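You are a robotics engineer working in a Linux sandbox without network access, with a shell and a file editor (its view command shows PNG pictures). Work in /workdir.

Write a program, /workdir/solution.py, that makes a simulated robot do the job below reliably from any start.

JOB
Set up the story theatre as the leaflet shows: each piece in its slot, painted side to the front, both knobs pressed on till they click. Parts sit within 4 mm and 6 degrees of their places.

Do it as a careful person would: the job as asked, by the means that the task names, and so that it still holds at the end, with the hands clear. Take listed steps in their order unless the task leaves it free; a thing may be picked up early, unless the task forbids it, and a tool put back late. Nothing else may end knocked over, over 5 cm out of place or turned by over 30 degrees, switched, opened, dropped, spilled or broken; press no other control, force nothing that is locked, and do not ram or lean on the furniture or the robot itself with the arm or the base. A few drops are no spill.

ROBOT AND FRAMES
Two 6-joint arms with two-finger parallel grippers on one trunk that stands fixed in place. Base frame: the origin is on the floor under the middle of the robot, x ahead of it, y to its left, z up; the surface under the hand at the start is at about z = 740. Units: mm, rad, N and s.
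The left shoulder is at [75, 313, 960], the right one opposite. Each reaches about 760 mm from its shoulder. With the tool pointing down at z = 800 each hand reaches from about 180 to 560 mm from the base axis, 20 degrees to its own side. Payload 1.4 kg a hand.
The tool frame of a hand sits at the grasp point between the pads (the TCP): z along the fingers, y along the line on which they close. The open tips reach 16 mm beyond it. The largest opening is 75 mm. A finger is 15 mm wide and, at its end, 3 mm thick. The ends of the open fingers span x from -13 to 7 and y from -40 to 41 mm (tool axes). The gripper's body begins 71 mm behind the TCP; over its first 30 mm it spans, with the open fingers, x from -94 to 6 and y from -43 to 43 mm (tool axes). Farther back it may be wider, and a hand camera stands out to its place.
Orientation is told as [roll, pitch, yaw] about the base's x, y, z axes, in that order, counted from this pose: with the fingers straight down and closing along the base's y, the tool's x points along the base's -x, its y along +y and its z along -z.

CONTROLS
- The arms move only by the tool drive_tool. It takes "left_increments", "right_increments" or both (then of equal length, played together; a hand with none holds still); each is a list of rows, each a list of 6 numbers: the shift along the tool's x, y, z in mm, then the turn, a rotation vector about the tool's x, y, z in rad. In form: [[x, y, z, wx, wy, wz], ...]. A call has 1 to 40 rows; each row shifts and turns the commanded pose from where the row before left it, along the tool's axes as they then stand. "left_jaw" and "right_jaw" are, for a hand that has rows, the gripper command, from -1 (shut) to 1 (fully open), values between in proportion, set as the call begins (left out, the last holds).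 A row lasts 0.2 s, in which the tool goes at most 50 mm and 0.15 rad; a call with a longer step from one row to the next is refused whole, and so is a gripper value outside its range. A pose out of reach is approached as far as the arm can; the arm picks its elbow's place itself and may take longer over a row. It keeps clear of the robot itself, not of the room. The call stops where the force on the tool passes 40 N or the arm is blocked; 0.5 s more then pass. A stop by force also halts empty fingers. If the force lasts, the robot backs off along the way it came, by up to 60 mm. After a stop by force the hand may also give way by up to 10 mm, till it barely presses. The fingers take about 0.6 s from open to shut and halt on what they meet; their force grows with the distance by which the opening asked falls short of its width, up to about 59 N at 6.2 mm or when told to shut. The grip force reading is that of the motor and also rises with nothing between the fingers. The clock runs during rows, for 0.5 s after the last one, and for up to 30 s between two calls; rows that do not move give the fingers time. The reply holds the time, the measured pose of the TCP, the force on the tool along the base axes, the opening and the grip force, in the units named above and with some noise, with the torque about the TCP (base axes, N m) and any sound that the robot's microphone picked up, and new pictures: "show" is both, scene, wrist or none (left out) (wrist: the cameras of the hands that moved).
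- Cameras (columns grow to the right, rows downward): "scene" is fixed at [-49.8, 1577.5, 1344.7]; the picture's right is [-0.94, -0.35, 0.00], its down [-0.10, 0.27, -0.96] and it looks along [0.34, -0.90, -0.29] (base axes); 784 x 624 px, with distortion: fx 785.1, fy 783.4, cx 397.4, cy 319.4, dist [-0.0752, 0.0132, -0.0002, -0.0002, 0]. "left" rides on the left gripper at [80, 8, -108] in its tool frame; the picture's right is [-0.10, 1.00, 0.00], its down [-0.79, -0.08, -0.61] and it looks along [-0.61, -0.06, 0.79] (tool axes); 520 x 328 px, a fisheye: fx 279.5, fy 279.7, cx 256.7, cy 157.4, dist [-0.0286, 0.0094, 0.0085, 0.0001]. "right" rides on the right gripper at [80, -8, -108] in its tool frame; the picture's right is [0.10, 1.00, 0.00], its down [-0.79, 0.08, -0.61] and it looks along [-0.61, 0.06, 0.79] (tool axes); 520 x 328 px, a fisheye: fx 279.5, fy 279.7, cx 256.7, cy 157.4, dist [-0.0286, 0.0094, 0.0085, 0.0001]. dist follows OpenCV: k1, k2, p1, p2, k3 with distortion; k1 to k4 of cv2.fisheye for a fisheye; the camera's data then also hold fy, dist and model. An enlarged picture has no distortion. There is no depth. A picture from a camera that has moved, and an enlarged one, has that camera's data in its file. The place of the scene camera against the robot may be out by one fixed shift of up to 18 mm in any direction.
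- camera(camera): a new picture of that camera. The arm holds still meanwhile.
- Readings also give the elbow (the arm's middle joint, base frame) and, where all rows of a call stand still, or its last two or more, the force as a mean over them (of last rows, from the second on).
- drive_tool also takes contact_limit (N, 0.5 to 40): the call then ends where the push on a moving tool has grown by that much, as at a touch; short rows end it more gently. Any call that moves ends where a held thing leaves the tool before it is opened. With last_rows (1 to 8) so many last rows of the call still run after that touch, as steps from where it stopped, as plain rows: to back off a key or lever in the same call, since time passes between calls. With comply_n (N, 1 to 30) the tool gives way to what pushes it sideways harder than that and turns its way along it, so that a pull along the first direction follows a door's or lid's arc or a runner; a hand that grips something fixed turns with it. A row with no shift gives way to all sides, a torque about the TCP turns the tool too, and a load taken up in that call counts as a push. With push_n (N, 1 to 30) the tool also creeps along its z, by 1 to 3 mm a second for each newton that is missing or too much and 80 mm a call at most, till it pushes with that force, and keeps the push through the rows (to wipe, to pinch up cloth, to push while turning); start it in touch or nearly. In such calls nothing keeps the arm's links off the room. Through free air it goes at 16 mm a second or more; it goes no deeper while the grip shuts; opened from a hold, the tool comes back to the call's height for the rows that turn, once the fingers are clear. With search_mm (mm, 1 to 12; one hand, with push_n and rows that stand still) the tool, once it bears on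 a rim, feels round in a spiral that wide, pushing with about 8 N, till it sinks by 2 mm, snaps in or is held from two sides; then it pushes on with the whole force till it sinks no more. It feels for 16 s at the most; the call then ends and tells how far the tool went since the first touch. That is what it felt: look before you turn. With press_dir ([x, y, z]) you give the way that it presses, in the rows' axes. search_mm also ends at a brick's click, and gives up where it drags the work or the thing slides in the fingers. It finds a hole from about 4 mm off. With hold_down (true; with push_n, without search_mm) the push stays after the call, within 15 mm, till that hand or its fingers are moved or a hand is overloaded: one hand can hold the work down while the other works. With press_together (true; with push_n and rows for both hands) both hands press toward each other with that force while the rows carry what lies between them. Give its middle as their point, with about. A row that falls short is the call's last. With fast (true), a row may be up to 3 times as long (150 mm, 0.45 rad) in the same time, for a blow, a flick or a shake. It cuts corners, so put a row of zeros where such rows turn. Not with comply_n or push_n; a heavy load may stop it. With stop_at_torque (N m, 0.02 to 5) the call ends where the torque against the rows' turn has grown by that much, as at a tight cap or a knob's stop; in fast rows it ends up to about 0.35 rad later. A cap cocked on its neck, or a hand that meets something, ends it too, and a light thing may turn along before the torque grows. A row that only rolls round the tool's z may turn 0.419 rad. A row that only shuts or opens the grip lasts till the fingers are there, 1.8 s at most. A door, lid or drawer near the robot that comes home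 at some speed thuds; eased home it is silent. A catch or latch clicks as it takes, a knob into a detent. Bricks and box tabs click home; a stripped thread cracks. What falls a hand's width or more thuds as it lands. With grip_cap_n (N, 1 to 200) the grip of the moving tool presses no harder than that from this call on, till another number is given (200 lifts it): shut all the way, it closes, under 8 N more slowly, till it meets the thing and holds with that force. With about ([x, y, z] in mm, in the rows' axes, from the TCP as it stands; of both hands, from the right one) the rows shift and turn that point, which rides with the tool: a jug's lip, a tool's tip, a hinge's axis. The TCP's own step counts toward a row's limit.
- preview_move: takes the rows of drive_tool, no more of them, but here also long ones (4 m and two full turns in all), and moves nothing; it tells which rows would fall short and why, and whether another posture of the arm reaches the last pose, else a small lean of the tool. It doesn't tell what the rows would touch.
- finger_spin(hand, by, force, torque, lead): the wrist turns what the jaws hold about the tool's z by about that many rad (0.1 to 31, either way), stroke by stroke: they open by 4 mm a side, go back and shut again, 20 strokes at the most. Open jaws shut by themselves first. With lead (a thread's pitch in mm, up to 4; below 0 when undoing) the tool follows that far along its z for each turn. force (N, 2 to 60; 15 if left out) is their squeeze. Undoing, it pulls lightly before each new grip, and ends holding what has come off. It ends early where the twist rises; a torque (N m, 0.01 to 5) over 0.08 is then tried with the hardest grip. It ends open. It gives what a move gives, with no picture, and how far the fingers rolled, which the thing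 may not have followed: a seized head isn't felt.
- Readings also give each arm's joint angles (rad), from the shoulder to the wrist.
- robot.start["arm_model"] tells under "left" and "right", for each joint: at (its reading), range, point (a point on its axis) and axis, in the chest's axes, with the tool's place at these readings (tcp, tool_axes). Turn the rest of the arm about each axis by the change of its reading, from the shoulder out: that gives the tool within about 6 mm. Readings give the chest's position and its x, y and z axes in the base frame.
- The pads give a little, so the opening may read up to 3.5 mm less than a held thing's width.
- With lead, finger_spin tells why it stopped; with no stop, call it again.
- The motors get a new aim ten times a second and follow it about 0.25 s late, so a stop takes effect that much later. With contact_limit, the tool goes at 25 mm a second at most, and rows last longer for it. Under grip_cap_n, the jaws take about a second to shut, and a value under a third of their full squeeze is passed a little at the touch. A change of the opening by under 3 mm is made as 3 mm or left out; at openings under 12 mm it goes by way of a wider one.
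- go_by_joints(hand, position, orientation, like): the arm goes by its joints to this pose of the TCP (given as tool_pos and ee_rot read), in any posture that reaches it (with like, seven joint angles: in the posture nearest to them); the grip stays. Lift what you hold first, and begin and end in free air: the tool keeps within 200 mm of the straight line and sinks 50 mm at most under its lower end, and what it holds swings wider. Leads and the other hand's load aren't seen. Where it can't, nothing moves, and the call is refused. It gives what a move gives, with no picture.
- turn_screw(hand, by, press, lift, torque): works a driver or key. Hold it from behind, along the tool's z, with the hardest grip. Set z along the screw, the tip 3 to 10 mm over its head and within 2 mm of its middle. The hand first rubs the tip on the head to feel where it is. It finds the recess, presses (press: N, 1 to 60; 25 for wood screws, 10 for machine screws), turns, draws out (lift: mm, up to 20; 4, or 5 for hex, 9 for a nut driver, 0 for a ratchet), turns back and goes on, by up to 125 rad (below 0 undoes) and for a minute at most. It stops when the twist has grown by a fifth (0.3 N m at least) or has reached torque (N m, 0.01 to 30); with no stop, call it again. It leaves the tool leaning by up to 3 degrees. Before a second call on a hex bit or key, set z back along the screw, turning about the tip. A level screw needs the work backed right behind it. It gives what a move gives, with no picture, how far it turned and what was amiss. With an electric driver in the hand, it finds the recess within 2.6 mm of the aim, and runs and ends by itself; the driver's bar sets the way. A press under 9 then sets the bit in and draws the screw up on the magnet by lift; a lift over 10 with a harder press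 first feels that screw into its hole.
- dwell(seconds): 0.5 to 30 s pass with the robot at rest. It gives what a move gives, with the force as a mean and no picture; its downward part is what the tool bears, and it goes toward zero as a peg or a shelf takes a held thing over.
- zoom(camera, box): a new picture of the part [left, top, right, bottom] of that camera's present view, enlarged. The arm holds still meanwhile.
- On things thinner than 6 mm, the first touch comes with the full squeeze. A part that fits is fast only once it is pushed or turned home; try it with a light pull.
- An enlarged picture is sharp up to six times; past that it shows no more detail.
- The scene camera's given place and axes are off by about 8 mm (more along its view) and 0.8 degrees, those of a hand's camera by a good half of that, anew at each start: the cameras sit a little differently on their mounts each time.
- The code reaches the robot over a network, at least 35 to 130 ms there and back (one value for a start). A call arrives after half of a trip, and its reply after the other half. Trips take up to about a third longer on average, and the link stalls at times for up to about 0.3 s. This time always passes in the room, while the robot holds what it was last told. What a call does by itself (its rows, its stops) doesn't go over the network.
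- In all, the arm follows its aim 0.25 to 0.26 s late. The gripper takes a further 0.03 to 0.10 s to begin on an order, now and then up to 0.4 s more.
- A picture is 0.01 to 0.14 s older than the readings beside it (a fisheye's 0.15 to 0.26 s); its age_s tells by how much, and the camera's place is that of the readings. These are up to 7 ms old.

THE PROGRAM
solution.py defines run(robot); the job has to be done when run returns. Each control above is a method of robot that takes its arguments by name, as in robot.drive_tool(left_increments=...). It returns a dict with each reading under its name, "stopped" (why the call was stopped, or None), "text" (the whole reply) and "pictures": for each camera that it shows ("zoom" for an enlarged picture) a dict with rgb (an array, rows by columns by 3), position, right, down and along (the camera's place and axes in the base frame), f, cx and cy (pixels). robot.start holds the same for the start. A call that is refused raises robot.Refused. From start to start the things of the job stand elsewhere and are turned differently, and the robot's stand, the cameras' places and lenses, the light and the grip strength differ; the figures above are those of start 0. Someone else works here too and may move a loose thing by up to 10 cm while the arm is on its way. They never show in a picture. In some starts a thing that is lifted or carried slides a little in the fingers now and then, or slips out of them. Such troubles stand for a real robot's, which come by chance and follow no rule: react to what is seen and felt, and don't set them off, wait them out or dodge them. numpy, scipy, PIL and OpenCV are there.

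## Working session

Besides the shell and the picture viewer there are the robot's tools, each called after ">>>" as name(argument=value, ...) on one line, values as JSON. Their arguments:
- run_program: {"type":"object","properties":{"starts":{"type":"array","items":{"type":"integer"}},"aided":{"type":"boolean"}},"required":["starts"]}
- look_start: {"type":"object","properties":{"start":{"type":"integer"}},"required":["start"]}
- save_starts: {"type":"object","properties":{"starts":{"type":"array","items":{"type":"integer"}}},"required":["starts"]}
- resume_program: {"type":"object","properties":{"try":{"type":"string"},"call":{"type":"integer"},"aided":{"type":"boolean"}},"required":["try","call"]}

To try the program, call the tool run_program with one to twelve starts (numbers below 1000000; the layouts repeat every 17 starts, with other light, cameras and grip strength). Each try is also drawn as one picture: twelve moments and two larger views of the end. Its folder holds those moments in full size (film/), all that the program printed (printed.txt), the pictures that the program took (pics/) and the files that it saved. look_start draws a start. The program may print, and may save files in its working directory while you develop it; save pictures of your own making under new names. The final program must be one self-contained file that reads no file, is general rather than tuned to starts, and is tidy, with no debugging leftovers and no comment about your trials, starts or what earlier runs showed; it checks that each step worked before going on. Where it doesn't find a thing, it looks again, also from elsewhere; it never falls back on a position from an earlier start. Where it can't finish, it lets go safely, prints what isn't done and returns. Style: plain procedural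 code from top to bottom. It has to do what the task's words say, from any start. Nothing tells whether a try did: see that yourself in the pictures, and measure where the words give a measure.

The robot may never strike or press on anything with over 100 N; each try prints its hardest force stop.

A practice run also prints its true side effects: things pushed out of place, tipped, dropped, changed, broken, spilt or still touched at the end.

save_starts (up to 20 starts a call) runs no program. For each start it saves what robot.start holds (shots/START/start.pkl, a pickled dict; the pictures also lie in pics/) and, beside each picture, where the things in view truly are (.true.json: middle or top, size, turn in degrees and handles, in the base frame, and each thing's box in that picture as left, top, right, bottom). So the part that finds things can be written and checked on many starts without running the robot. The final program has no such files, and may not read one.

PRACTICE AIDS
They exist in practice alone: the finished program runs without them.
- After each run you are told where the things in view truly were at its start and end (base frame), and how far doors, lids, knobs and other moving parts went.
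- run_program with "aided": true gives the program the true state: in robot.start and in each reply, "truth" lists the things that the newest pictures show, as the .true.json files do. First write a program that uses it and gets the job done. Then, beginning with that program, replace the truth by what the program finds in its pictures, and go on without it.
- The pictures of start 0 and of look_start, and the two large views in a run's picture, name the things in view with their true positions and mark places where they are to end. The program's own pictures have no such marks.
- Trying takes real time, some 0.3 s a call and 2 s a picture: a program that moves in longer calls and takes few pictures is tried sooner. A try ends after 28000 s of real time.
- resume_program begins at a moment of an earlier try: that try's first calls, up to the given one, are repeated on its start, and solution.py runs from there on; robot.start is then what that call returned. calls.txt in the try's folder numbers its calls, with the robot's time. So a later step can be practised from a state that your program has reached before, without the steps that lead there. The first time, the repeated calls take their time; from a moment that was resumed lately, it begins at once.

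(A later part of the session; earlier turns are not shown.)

```bash
cd /workdir && cat src/i_drag.py src/j_steps.py devhead.py tmp_run.py fake.py t2.py par.sh b.sh lg.sh
```

```text
# ---------------------------------------------------------------- sliding the stage and the board

# wood that can be pinched between a slot and another slot or the rim: x, y of its middle, its width, the slot's length
HANDLES = {'stage': [(x, 41, 29.6, 30) for x in (-68, -2, 66)] + [(x, 52.1, 51.8, 30) for x in (-68, -2, 66)] +
                    [(x, 71.1, 13.8, 50) for x in (-55, 0, 55)] + [(x, -49.1, 57.8, 20) for x in (-47, 0, 47)] +
                    [(x, -69.1, 17.8, 18) for x in (-96, 96)],
           'board': [(x, -134.6, 30.8, 20) for x in (-75, 0, 75)] + [(0, -80, 61.6, 20)]}
SWEEP = np.array([1, 1, 160])  # mm for x, y and yaw


def flat_pose(name, point):
    return pose(point[0], point[1], CARRIERS[name], rz=point[2])


def pinches(name):
    """Ways to pinch a carrier or a piece in it: worth, the tool in its frame, width, opening, the fingers' depth."""
    outline = np.concatenate([np.linspace(a, b, 50) for a, b in (
        ((7, 0, -4), (7, 0, 16)), ((7, 0, 16), (-7, 0, 16)), ((-7, 0, 16), (-25, 0, -4)))])
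    for tilt, turn in itertools.product(range(-42, 13, 9), (0, np.pi)):
        R, worth = pose(ry=tilt * DEG, rz=turn) @ DOWN, -abs(tilt + 15) / 60
        along, _, height = apply(R, outline).T
        for x, y, width, length in HANDLES[name]:
            depths = [d for d in np.arange(4, 10) if np.ptp(along[height < height.min() + d]) < length - 3.5]
            if depths:
                sunk = along[height < height.min() + depths[-1]]
                G = shifted(R, (x - (sunk.min() + sunk.max()) / 2, y, -height.min() - depths[-1]))
                yield worth + depths[-1] / 9 - math.hypot(x, y) / 200, G, width, width + 4.5, depths[-1]
        for piece in set(riders(name)) & {'hare', 'duck', 'gate'}:
            local = STATE['on'][piece][1]
            G = shifted(local @ R, (0, 0, 8 - height.min()))
            yield worth + 1 - norm(local[:2, 3]) / 200, G, 8, 8 + SPARE, MODELS[piece]['high'][2] - 8


def room_for(name, without=()):
    """A function that tells, for rows of (x, y, yaw), the carrier's room toward each neighbour and each limit."""
    half = MODELS[name]['high'][:2]
    others = [(apply(where(other), (MODELS[other]['high'] + MODELS[other]['low']) / 2)[:2], where(other)[:2, :2].T,
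               (MODELS[other]['high'] - MODELS[other]['low'])[:2] / 2)
              for other in sorted(STATE['found']) + riders('table') if other != name and other not in without]
    farthest = max(where(name)[0, 3] + np.abs(where(name)[0, :2]) @ half + 25, 660)

    def room(points):
        c, s = np.cos(points[:, 2]), np.sin(points[:, 2])
        axes = np.array([[c, s], [-s, c]]).transpose(2, 0, 1)
        reach = np.abs(axes[:, :, 0]) @ half
        gaps = [inside_table(points) - 40, farthest - points[:, 0] - reach, points[:, 0] - reach - 140]
        for middle, its_axes, its_half in others:
            way, shares = points[:, :2] - middle, np.abs(axes @ its_axes.T)
            gaps.append(np.c_[np.abs((axes @ way[:, :, None])[..., 0]) - half - shares @ its_half,
                              np.abs(way @ its_axes.T) - its_half - half @ shares].max(1))
        return np.array(gaps)
    return room


def slide_way(name, goal, without=()):
    """Close-set points (x, y, yaw) along which the carrier can slide to the goal, and the least room on the way."""
    start, room, options = STATE['x'][AT[name]] * SWEEP, room_for(name, without), []
    turn = wrap(goal[2] - start[2] / SWEEP[2])

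    def strain(inner, end):
        way = np.r_[[start], inner.reshape(-1, 3), [end]]
        cramped = np.maximum(25 - room(np.r_[way, (way[1:] + way[:-1]) / 2] / SWEEP), 0)
        return np.r_[np.diff(way, axis=0).ravel(), cramped.ravel() ** 2 / 8]

    for by, ahead in itertools.product((turn, turn - 2 * np.pi * np.sign(turn))[:1 + (abs(turn) > 2)], (0, 120)):
        end, shares = np.r_[goal[:2], start[2] + by * SWEEP[2]], np.linspace(0, 1, 16)[1:-1, None]
        guess = start + (end - start) * shares - np.sin(np.pi * shares) * (ahead, 0, 0)
        found = least_squares(strain, guess.ravel(), args=(end,), max_nfev=60)
        options.append((found.cost, np.r_[[start], found.x.reshape(-1, 3), [end]]))
    way = min(options, key=lambda option: option[0])[1]
    along = np.r_[0, np.cumsum(norm(np.diff(way, axis=0)))]
    way = np.array([np.interp(np.linspace(0, along[-1], int(along[-1] / 10) + 2), along, w) for w in way.T]).T / SWEEP
    return way, room(way).min()


def choose_pinch(name, way):
    """The hand and pinch that take the carrier farthest along the way, and how many of its points that is."""
    boxes, around, options = fixed_boxes(name), fixed_boxes(name, *riders(name)), []
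    for (worth, G, width, opening, depth), hand in itertools.product(pinches(name), [h for h in SIDE if not riders(h)]):
        margin = posture(hand, shifted(where(name) @ G, (0, 0, depth + 18)))[1]
        if margin > 0.06:
            margins = itertools.takewhile(lambda m: m > 0.08, (posture(hand, flat_pose(name, p) @ G)[1] for p in way))
            count = len(list(margins))
            options.append((count + 3 * worth + 4 * min(margin, 0.3), count, hand, G, width, opening, depth))
    for _, count, hand, G, width, opening, depth in sorted(options, key=lambda option: -option[0]):
        points = [arm_points(hand, posture(hand, flat_pose(name, p) @ G)[0], opening) for p in way[:count:2]]
        if count > 1 and clearance(points[0], boxes) > 3 and min(clearance(p, around) for p in points) > 3:
            return hand, G, width, opening, depth, count
    raise Trouble(f'no hand can pinch the {name}')


def pinch_and_slide(name, way):
    hand, G, width, opening, depth, count = choose_pinch(name, way)
    note('pinch', hand, dg(untwist(G @ DOWN)), width, depth, count, len(way))

    def above(height):
        return shifted(where(name) @ G, (0, 0, depth + height))

    make_room(hand, [flat_pose(name, point) @ G for point in way[:count]] + [above(20)])
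    travel(hand, above(18), 6, opening)
    for height in (5, 2.5):
        if not sight(look(hand), name):
            raise Trouble(f'the {name} is not where it had been', name)
        slide(hand, above(height), 5)
    settle(hand, above(2.5), 1.2, 3)
    note('over', de(above(2.5), where(hand)))
    slide(hand, above(-depth), 3, contact_limit=8)
    disturb(name, 1)
    sight(look(hand), name)
    off = where(hand)[2, 3] - above(-depth)[2, 3]
    note('in', de(above(-depth), where(hand)), STATE['reply']['stopped'])
    if depth - off > 2.5:
        set_jaw(hand, 0)
        note('pinched', read_gap(hand))
        if abs(read_gap(hand) - width + 1) < 3:
            G = inv(where(name)) @ where(hand)
            poses = [shifted(flat_pose(name, point) @ G, (0, 0, 1)) for point in way[1:count]]
            reply = drive(hand, [to_read(hand, T) for T in poses])
            if not reply['stopped'] and gap_between(where(hand), poses[-1])[0] < 30:
                settle(hand, poses[-1], 6, 1)
            T = where(hand) @ inv(G)
            note('slid', de(flat_pose(name, way[count - 1]), T), forces(hand), reply['stopped'])
            STATE['x'][AT[name]] = *T[:2, 3], yaw_of(T)
            disturb(name, 4)
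        set_jaw(hand, opening)
    slide(hand, shifted(where(hand), (0, 0, depth + 20)), 4)
    view = look(hand)
    if not sight(view, name):
        seek_carrier(name)
    for other in sorted(STATE['found'] - {name}):
        disturb(other, 2)
        sight(view, other)
    note('now', STATE['x'][AT[name]] * (1, 1, 57.3), way[-1] * (1, 1, 57.3))


def distance_from(name, goal):
    away = STATE['x'][AT[name]] - goal
    return norm(np.r_[away[:2], wrap(away[2])] * SWEEP)


def slide_carrier(name, goal, within=14):
    for _ in range(8):
        if distance_from(name, goal) < within:
            return
        way, room = slide_way(name, goal)
        note('way', name, len(way), room)
        if room < -15:
            raise Trouble(f'the {name} has no room to slide')
        pinch_and_slide(name, way)
    raise Trouble(f'the {name} does not slide to its place')


def free_place(name, wish, give, spare, without=()):
    """The place (x, y, yaw) with room round it that is nearest to the wish; give tells how little each number matters."""
    room = room_for(name, without)

    def strain(point):
        return np.r_[(point - wish) / give, np.maximum(spare - room(point[None])[:, 0], 0) / 8]

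    return least_squares(strain, np.array(wish, float), x_scale=give).x


def working_place(name):
    """Where the stage or the board is handiest: facing the robot, near the table's edge."""
    y, behind, nearest, yaw = {'stage': (0, 88, 330, -90), 'board': (310, 62, 372, -85)}[name]
    wish = max(STATE['edge'][0] + STATE['edge'][1] * y + behind, nearest), y, yaw * DEG
    return free_place(name, wish, (8, 120, 4 * DEG), 22, ['arch'])


def bring_stage():
    """Turn the stage to face the robot and draw it near; the board and the arch give way if they must."""
    STATE.setdefault('board was', STATE['x'][AT['board']].copy())
    seek_part('arch')
    for _ in range(2):
        if slide_way('stage', working_place('stage'), ['arch'])[1] < 12:
            slide_carrier('board', STATE['x'][AT['board']] + (0, 40, 0), 20)
    goal = STATE['stage place'] = working_place('stage')
    note('working place', goal * (1, 1, 57.3))
    if slide_way('stage', goal)[1] < min(slide_way('stage', goal, ['arch'])[1], 15) - 3:
        if STATE['on']['arch'][0] not in SIDE and where('arch')[2, 2] < 0.8:
            fetch('arch')
        move_to_spot('arch', free_spots('arch', ['tray']))
    slide_carrier('stage', goal)


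def keep_stage_in_place():
    """Slide the stage back if it has crept far, or so near the table's edge that a push on a pillar would tip it."""
    sockets = np.array([(where('stage') @ seat_of(pillar))[:2, 3] for pillar in PILLARS])
    if inside_table(sockets).min() < 12 or distance_from('stage', STATE['stage place']) > 35:
        slide_carrier('stage', STATE['stage place'])


def put_board_back():
    slide_carrier('board', free_place('board', STATE['board was'], (10, 10, 8 * DEG), 12), 20)


# ---------------------------------------------------------------- the steps

def best_grasp(name):
    goal = where('stage') @ seat_of(name)
    return max((choose_grasp(hand, name, goal, True) for hand in SIDE if not riders(hand)), key=lambda grasp: grasp['worth'])


def fetch(name):
    """Take a part with a hand that can also seat it."""
    grasp = best_grasp(name)
    if grasp['first'] < 0.22 and STATE['on'][name][0] == 'board' and name in SLOTS:
        slide_carrier('board', working_place('board'))
        grasp = best_grasp(name)
    if not grasp['worth']:
        raise Trouble(f'the {name} is out of reach')
    take(grasp['hand'], name, grasp['G'])


def handiest_goal(hand, name):
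    """Of the held part's look-alike turns in its place, the one that the hand reaches best."""
    G, turns, boxes = inv(STATE['on'][name][1]), GRIPS[name][3], boxes_of(things([name]) + [(ROOM, np.eye(4))])
    goals = [where('stage') @ seat_of(name) @ pose(rz=2 * np.pi * i / turns) for i in range(turns)]
    return max(goals, key=lambda T: (seating_worth(hand, name, T, G, boxes) - 0.01 * gap_between(T, where(name))[1] +
                                     0.1 * posture(hand, T @ G)[1]))


def install(name):
    """Carry a part to the stage, fit it, let go, and see that it sits in its place."""
    if STATE['on'][name][0] not in SIDE:
        if name not in LOOSE and name != PILLARS[1] and not STATE['troubles']:
            keep_stage_in_place()
        fetch(name)
    hand = STATE['on'][name][0]
    goal = handiest_goal(hand, name)
    above = shifted(goal, (0, 0, DEPTHS[name] + 18))
    make_room(hand, [tool_for(name, goal), tool_for(name, above)])
    travel(hand, tool_for(name, above), 6)
    tilts = corners_to_lead(hand, name, goal, inv(STATE['on'][name][1]))[:2] if name in TABS else []
    watch(hand, name, [goal, above] + [leaning(name, goal, corner, lean, dip * share, -8, -8)
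                                       for _, corner, lean, dip in tilts for share in (0, 1)])
    measure(hand, name)
    checkpoint('above ' + name)
    fit_part(hand, name)
    let_go(hand, name, 'stage')
    views = [look(hand), look(OTHER[hand], surroundings(name))]
    views = [view for view in views if sight(view, 'stage', [name], SHOULDER - 15 if name in KNOBS else -100)]
    seen = sight_thing(views, name, slack(1.5, 1.5, 2, 1, 1, 1), 0.45)
    note('placed', name, dg(misfit(name)))
    if not seen or norm(misfit(name)[:3]) > 3:
        raise Trouble(f'the {name} does not sit in its place')
    put(name, 'stage', goal_of(name))
    checkpoint('done ' + name)


def recover(lost):
    """After trouble: lift what a hand holds clear of its place, and seek the carriers that were lost from sight."""
    for hand in SIDE:
        for name in riders(hand):
            check_grip(hand, name)
            if norm(misfit(name)[:2]) < 30 and misfit(name)[2] < DEPTHS[name] + 12:
                slide(hand, shifted(where(hand), (0, 0, DEPTHS[name] + 18 - misfit(name)[2])), 4)
    for name in lost:
        disturb(name, 5)
        seek(name)


def attempt(step, *arguments):
    """Do a step, and try it again after trouble."""
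    lost = ()
    for STATE['troubles'] in range(6):
        try:
            recover(lost)
            return step(*arguments)
        except Trouble as trouble:
            note('TROUBLE', trouble)
            problem, *lost = trouble.args
            if 'slipped' in problem:
                break
    raise Trouble(problem)


import glob, pickle, time, copy, traceback
np.set_printoptions(precision=2,suppress=True,linewidth=200)
import io
LOG=io.StringIO();np.set_printoptions(legacy='1.25');FAKE=[0];REC=[];SAVE=[0]
def dg(v): return np.r_[v[:3],np.degrees(v[3:])]
def de(A,B): return dg(untwist(inv(A)@B))
def overlay(view,parts,scale=2):
    im=cv2.resize(view['rgb'][:,:,::-1],None,fx=scale,fy=scale,interpolation=cv2.INTER_CUBIC)
    for u in (pixels(view,seen_edges(view,parts,np.eye(4),[],3000)[:,:3])+.5)*scale-.5:
        cv2.circle(im,(int(round(u[0])),int(round(u[1]))),0,(255,0,255),-1)
    return im
def note(*a):
    print(f'[{len(REC)}]',*[np.round(x,2) if isinstance(x,float) else (x['hand'][0]+('z' if 'model' not in x else '')) if isinstance(x,dict) and 'hand' in x else x for x in a],file=LOG)
class Recorder:
    def __init__(s,r): s.r=r;s.start=r.start;s.Refused=r.Refused
    def __getattr__(s,n):
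        def f(**k):
            r=getattr(s.r,n)(**k)
            for l in r.get('text','').split('\n'):
                if l and not l.startswith(('left_','right_','chest','time','left joints','right joints')) and n not in('camera','zoom'): note('   TEXT',l[:260])
            REC.append((n,k,{a:(b if a!='pictures' else {c:{x:y for x,y in p.items() if x!='rgb'} for c,p in b.items()}) for a,b in r.items()}))
            return r
        return f
def dev_run(robot,body):
    t=time.time()
    try: body(Recorder(robot))
    except Exception: note(traceback.format_exc());print(traceback.format_exc()[-300:])
    open('log.txt','w').write(LOG.getvalue())
    print('calls',len(REC),'sim',STATE['reply']['time'],'real',round(time.time()-t),'cpu',round(time.process_time()))
    if not FAKE[0]: pickle.dump((robot.start,REC),open('rec.pkl','wb'))
def checkpoint(tag):
    note('checkpoint',tag)
    if not FAKE[0]: pickle.dump({k:v for k,v in STATE.items() if k not in('robot',)},open(f'state_{len(REC)}.pkl','wb'))
def forces(h,r=None):
    r=r or STATE['reply'];return np.array(r.get(h+'_mean force',r[h+'_ft_force']))
def resume(robot,d,n):
    STATE.update(pickle.load(open(glob.glob(f'/workdir/runs/{d}*/state_{n}.pkl')[0],'rb')));STATE['robot']=robot
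    if 'left_tool_pos' in robot.start: STATE['reply']=robot.start
    call('dwell',seconds=.5)


def body(robot):
    start_belief(robot)
    attempt(survey)
    attempt(bring_stage)
    for name in SLOTS:
        attempt(install, name)
    attempt(put_board_back)
    for name in (*PILLARS, 'arch', *KNOBS):
        attempt(install, name)
    for hand in SIDE:
        park(hand)


def run(robot):
    dev_run(robot, body)
"""Kinematic stand-in for the robot: no vision, no physics. Tests the planners."""
exec(open('/workdir/dev.py').read())
import lay,sys,traceback
VERB=[0]
def note(*a):
    if VERB[0]: print('  ',*[np.round(x,2) if isinstance(x,float) else x for x in a if not isinstance(x,dict)])
def de(A,B): return dg(untwist(inv(A)@B))
def checkpoint(t): pass
def forces(h): return 0
class Fake:
    class Refused(Exception): pass
    def __init__(s,i):
        s.start=pickle.load(open(f'/workdir/shots/{i%17}/start.pkl','rb'));s.r={k:v for k,v in s.start.items() if k!='pictures'};s.calls=0;s.pics=0;s.t=0;s.short=0
    def drive_tool(s,**k):
        s.calls+=1;r=dict(s.r);r['stopped']=None
        for h in SIDE:
            if h+'_increments' in k:
                T=pose(*r[h+'_tool_pos'],*r[h+'_ee_rot'])@DOWN
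                assert len(k[h+'_increments'])<=40
                for row in k[h+'_increments']:
                    assert norm(row[:3])<=50 and norm(row[3:])<=.15,row
                    T=T@twist(np.array(row));s.t+=.2
                q,m=inverse(h,T)
                if m<0: s.short+=1;note('SHORT',h,m,q,[f.name for f in traceback.extract_stack()][-6:-3])
                sd=SIDE[h]
                r[h+'_tool_pos']=T[:3,3].tolist();r[h+'_ee_rot']=Rotation.from_matrix((T@inv(DOWN))[:3,:3]).as_euler('xyz').tolist()
                r[h+'_joint angles']=[-sd*q[0],q[1],0,q[2],q[3],sd*q[4]+np.pi/2,sd*q[5]]
                if h+'_jaw' in k:
                    g=(k[h+'_jaw']+1)*37.5;r[h+'_finger_gap']=g if g>0 else r[h+'_finger_gap']-(SPARE if STATE.get('mode')!='pinch' or abs(r[h+'_finger_gap']-24)<.01 else 4.5)-.7
        s.r=r;return r
    def dwell(s,**k): return s.r
def look(hand,points=None):
    STATE['robot'].pics+=1;return dict(hand=hand)
def sight(*a,**k): return True
def sight_thing(*a,**k): return True
_ps=pinch_and_slide
def pinch_and_slide(*a,**k):
    STATE['mode']='pinch'
    try: return _ps(*a,**k)
    finally: STATE['mode']=None
def setup(i,jitter=0):
    rb=Fake(i);STATE.clear();start_belief(rb);rng=np.random.default_rng(i)
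    T=lay.things(i%17);g=lambda n:[t for t in T if t['name']==n]
    P=lambda t,z:pose(*t['centre'][:2],z,rz=t['yaw']*DEG)
    pl=sorted(g('stage pillar'),key=lambda t:-t['centre'][1])[0]
    W={'stage':P(g('theatre stage')[0],0),'board':P(g('meadow backdrop')[0],0)@pose(0,-115),'tray':P(pl,0)@pose(5,-70)}
    for n,X in W.items(): STATE['x'][AT[n]]=*X[:2,3],yaw_of(X);STATE['found'].add(n)
    for name,(_,_,_,x,y) in SLOTS.items(): STATE['on'][name]=('board',pose(x,y))
    STATE['on'].update(zip(PILLARS,[('tray',pose(x,70,14)) for x in (-5,75)]))
    for n,t in zip(('arch',*KNOBS),g('stage arch')+sorted(g('round knob'),key=lambda t:-t['centre'][1])):
        par,z=support_at(t['centre'][:2]);put(n,par,P(t,z))
    STATE['edge']=(min(apply(where(n),MODELS[n]['points'])[:,0].min() for n in (*CARRIERS,"arch"))-35,0)
    return rb
def plan_picture(ways=()):
    im=np.full((560,1300,3),255,np.uint8);f=lambda p:np.int32(np.c_[650-p[:,1],760-p[:,0]])
    def R(n,T,c): cv2.polylines(im,[f(apply(T,np.c_[box(MODELS[n]['low'][0],MODELS[n]['high'][0],MODELS[n]['low'][1],MODELS[n]['high'][1]),np.zeros(4)]))],True,c,2)
    for n,w in ways:
        for p in w[::4]: R(n,flat_pose(n,p),(0,200,0))
    for n in list(STATE['found'])+list(STATE['on']): R(n,where(n),(0,0,0))
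    cv2.line(im,(0,int(760-STATE['edge'][0])),(1300,int(760-STATE['edge'][0])),(0,0,255),2)
    return im

def press(hand,force,moves=(),rest=4,**o):
    name=riders(hand)[0]
    return drive(hand,[read_tool(hand)@T for T in moves],rest)
def fit_part(hand,name):
    if name in SLOTS or name in PILLARS: insert_tab(hand,name,0)
    slide(hand,tool_for(name,goal_of(name)))
def find_loose(view,name): return True
exec(open('fake.py').read())
OUT=[]
def note(*a):
    if a[0]=='pinch': OUT.append(f'P({a[1][0]},{a[3]:.0f},{a[5]}/{a[6]})')
    if a[0]=='way': OUT.append(f'{a[1]}{a[3]:.0f}')
    if a[0]=='grasp' and a[3][0]: OUT.append(f'{a[1][0]}{a[3][1]}/{a[3][4]*100:.0f}')
    if a[0]=='corner': OUT.append(f'{a[2]:.0f}')
    if a[0]=='SHORT': OUT.append('SHORT'+str((round(a[2],2),a[3],a[4])))
for i in eval(sys.argv[1]):
    rb=setup(i);t=time.time();OUT.clear()
    try:
        bring_stage();OUT.append(str(np.round(STATE['x'][AT['stage']]*(1,1,57.3))))
        for name in [*SLOTS,*PILLARS,"arch",*KNOBS]:
            OUT.append(''.join(x[:2] for x in name.split()));install(name)
            if name=='right curtain': put_board_back();OUT.append(str(np.round((STATE['x'][AT['board']]-STATE['board was'])*(1,1,57.3))))
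    except Trouble as e: OUT.append('XXX '+str(e))
    print(i,' '.join(OUT),'|',rb.calls,rb.pics,round(rb.t),round(time.time()-t),flush=True)
export OMP_NUM_THREADS=1 OPENBLAS_NUM_THREADS=1
python3 $1 "range(0,17,2)" > /tmp/o0 2>&1 & python3 $1 "range(1,17,2)" > /tmp/o1 2>&1; wait; cat /tmp/o0 /tmp/o1 | sort -n -s
cat src/*.py devhead.py tmp_run.py > solution.py && python -c "exec(open('solution.py').read())"
# usage: sh lg.sh run-dir [pattern]
grep -v "sight\|thing\|loose\|find\|fingers\|checkpoint\|at grasp\|lifted\| key\|opened\|grasp .*\[0, 0" runs/$1/log.txt | cut -c1-${2:-150}
```

```bash
cd /workdir; cat dev.py rp.py; ls runs | tail -12; ls runs/020_start34 runs/020_start34/film; nproc
```

```text
import glob,pickle,json,time
for _f in sorted(glob.glob('/workdir/src/*.py')): exec(compile(open(_f).read(),_f,'exec'))
np.set_printoptions(precision=2,suppress=True,linewidth=200)
def note(*a): print(a[0],*[np.round(x,2) if isinstance(x,float) else x for x in a[2:]])
def draw(view,parts,scene=(),scale=2,img=None,col=(255,0,255),most=3000):
    im=cv2.resize(view['rgb'][:,:,::-1],None,fx=scale,fy=scale,interpolation=cv2.INTER_CUBIC) if img is None else img
    rows=seen_edges(view,parts,np.eye(4),scene,most)
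    for u in (pixels(view,rows[:,:3])+.5)*scale-.5:
        cv2.circle(im,(int(round(u[0])),int(round(u[1]))),0 if scale<2 else 1,col,-1)
    return im
def tile(ims,n,w=None):
    if w: ims=[cv2.resize(i,(w,int(i.shape[0]*w/i.shape[1])),interpolation=cv2.INTER_AREA) for i in ims]
    H=max(i.shape[0] for i in ims);W=max(i.shape[1] for i in ims)
    ims=[np.pad(i,((0,H-i.shape[0]),(0,W-i.shape[1]),(0,0))) for i in ims]
    ims+=[np.zeros_like(ims[0])]*(-len(ims)%n)
    return np.vstack([np.hstack(ims[i:i+n]) for i in range(0,len(ims),n)])
def dg(v): return np.r_[v[:3],np.degrees(v[3:])]
def loadpic(path):
    p=json.load(open(path[:-4]+'.json'));p['rgb']=cv2.imread(path)[:,:,::-1].copy();return make_view(p)
class Replay:
    """Gives the recorded replies of a run, in order."""
    class Refused(Exception): pass
    def __init__(s,d,at=0):
        s.start,s.rec=pickle.load(open(d+'/rec.pkl','rb'));s.i=at;s.d=d
        fs=[f for f in sorted(glob.glob(d+'/pics/*.png'),key=lambda f:int(f.split('/')[-1].split('_')[0])) if not f.split('/')[-1].startswith('000_')]
        s.file={};k=len(fs)-sum(len(r[2].get('pictures',{})) for r in s.rec)
        for i,r in enumerate(s.rec):
            for c in r[2].get('pictures',{}): s.file[i,c]=fs[k];k+=1
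    def get(s,i):
        r=dict(s.rec[i][2]);r['pictures']={c:dict(p,rgb=cv2.imread(s.file[i,c])[:,:,::-1].copy()) for c,p in r.get('pictures',{}).items()};return r
    def __getattr__(s,n):
        def f(**k):
            assert s.rec[s.i][0]==n,(s.i,n,s.rec[s.i][0]);s.i+=1;return s.get(s.i-1)
        return f
def load_state(d,n):
    STATE.clear();STATE.update(pickle.load(open(f'{d}/state_{n}.pkl','rb')));STATE['robot']=Replay(d,n)
def pic(d,*calls,w=None,n=3,out='v/a.png'):
    R=Replay(d);cv2.imwrite(out,tile([p['rgb'][:,:,::-1] for i in calls for p in R.get(i-1)['pictures'].values()],n,w))
"""replay helpers: G=load(run, n) gives the run's own code with the state at checkpoint n"""
import dev,pickle,numpy as np,cv2,glob,sys
from dev import Replay,tile
def load(run,n=None,code=None):
    d=glob.glob(f'/workdir/runs/{run}*')[0]
    G={'__name__':'x'};exec(compile(open(code or d+'/solution.py').read(),'sol','exec'),G)
    R=Replay(d,n or 0);G['R']=R
    if n: G['STATE'].update(pickle.load(open(f'{d}/state_{n}.pkl','rb')));G['STATE']['robot']=R
    G['checkpoint']=lambda t:None
    G['note']=lambda *a:None
    return G
def over(G,view,names,scale=2,cols=((255,0,255),(0,255,0),(0,0,255),(255,255,0))):
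    im=cv2.resize(view['rgb'][:,:,::-1],None,fx=scale,fy=scale,interpolation=cv2.INTER_CUBIC)
    for n,c in zip(names,cols):
        rows=G['seen_edges'](view,[(G['MODELS'][n],G['where'](n))],np.eye(4),G['things']([n]),1500)
        for u in (G['pixels'](view,rows[:,:3])+.5)*scale-.5: cv2.circle(im,(int(round(u[0])),int(round(u[1]))),0,c,-1)
    return im
def crop(G,view,im,pt,scale,half):
    u,v=np.int32(G['pixels'](view,np.array(pt))*scale);im=np.pad(im,((half,half),(half,half),(0,0)))
    return im[v:v+2*half,u:u+2*half]
018_start12
018_start8
019_start1
019_start12
019_start20
019_start8
020_start34
020_start36
020_start38
020_start39
020_start40
020_start43
runs/020_start34:
calls.txt
film
film.png
log.txt
pics
printed.txt
rec.pkl
solution.py
state_1011.pkl
state_1030.pkl
state_113.pkl
state_182.pkl
state_299.pkl
state_325.pkl
state_339.pkl
state_364.pkl
state_380.pkl
state_405.pkl
state_421.pkl
state_450.pkl
state_465.pkl
state_530.pkl
state_544.pkl
state_570.pkl
state_584.pkl
state_611.pkl
state_642.pkl
state_703.pkl
state_726.pkl
state_73.pkl
state_835.pkl
state_853.pkl
state_878.pkl
state_896.pkl
state_913.pkl
state_928.pkl
state_98.pkl
state_997.pkl

runs/020_start34/film:
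00_0s.png
01_67s.png
02_111s.png
03_183s.png
04_287s.png
05_447s.png
06_616s.png
07_848s.png
08_1047s.png
09_1292s.png
10_1510s.png
11_1835s.png
2
```

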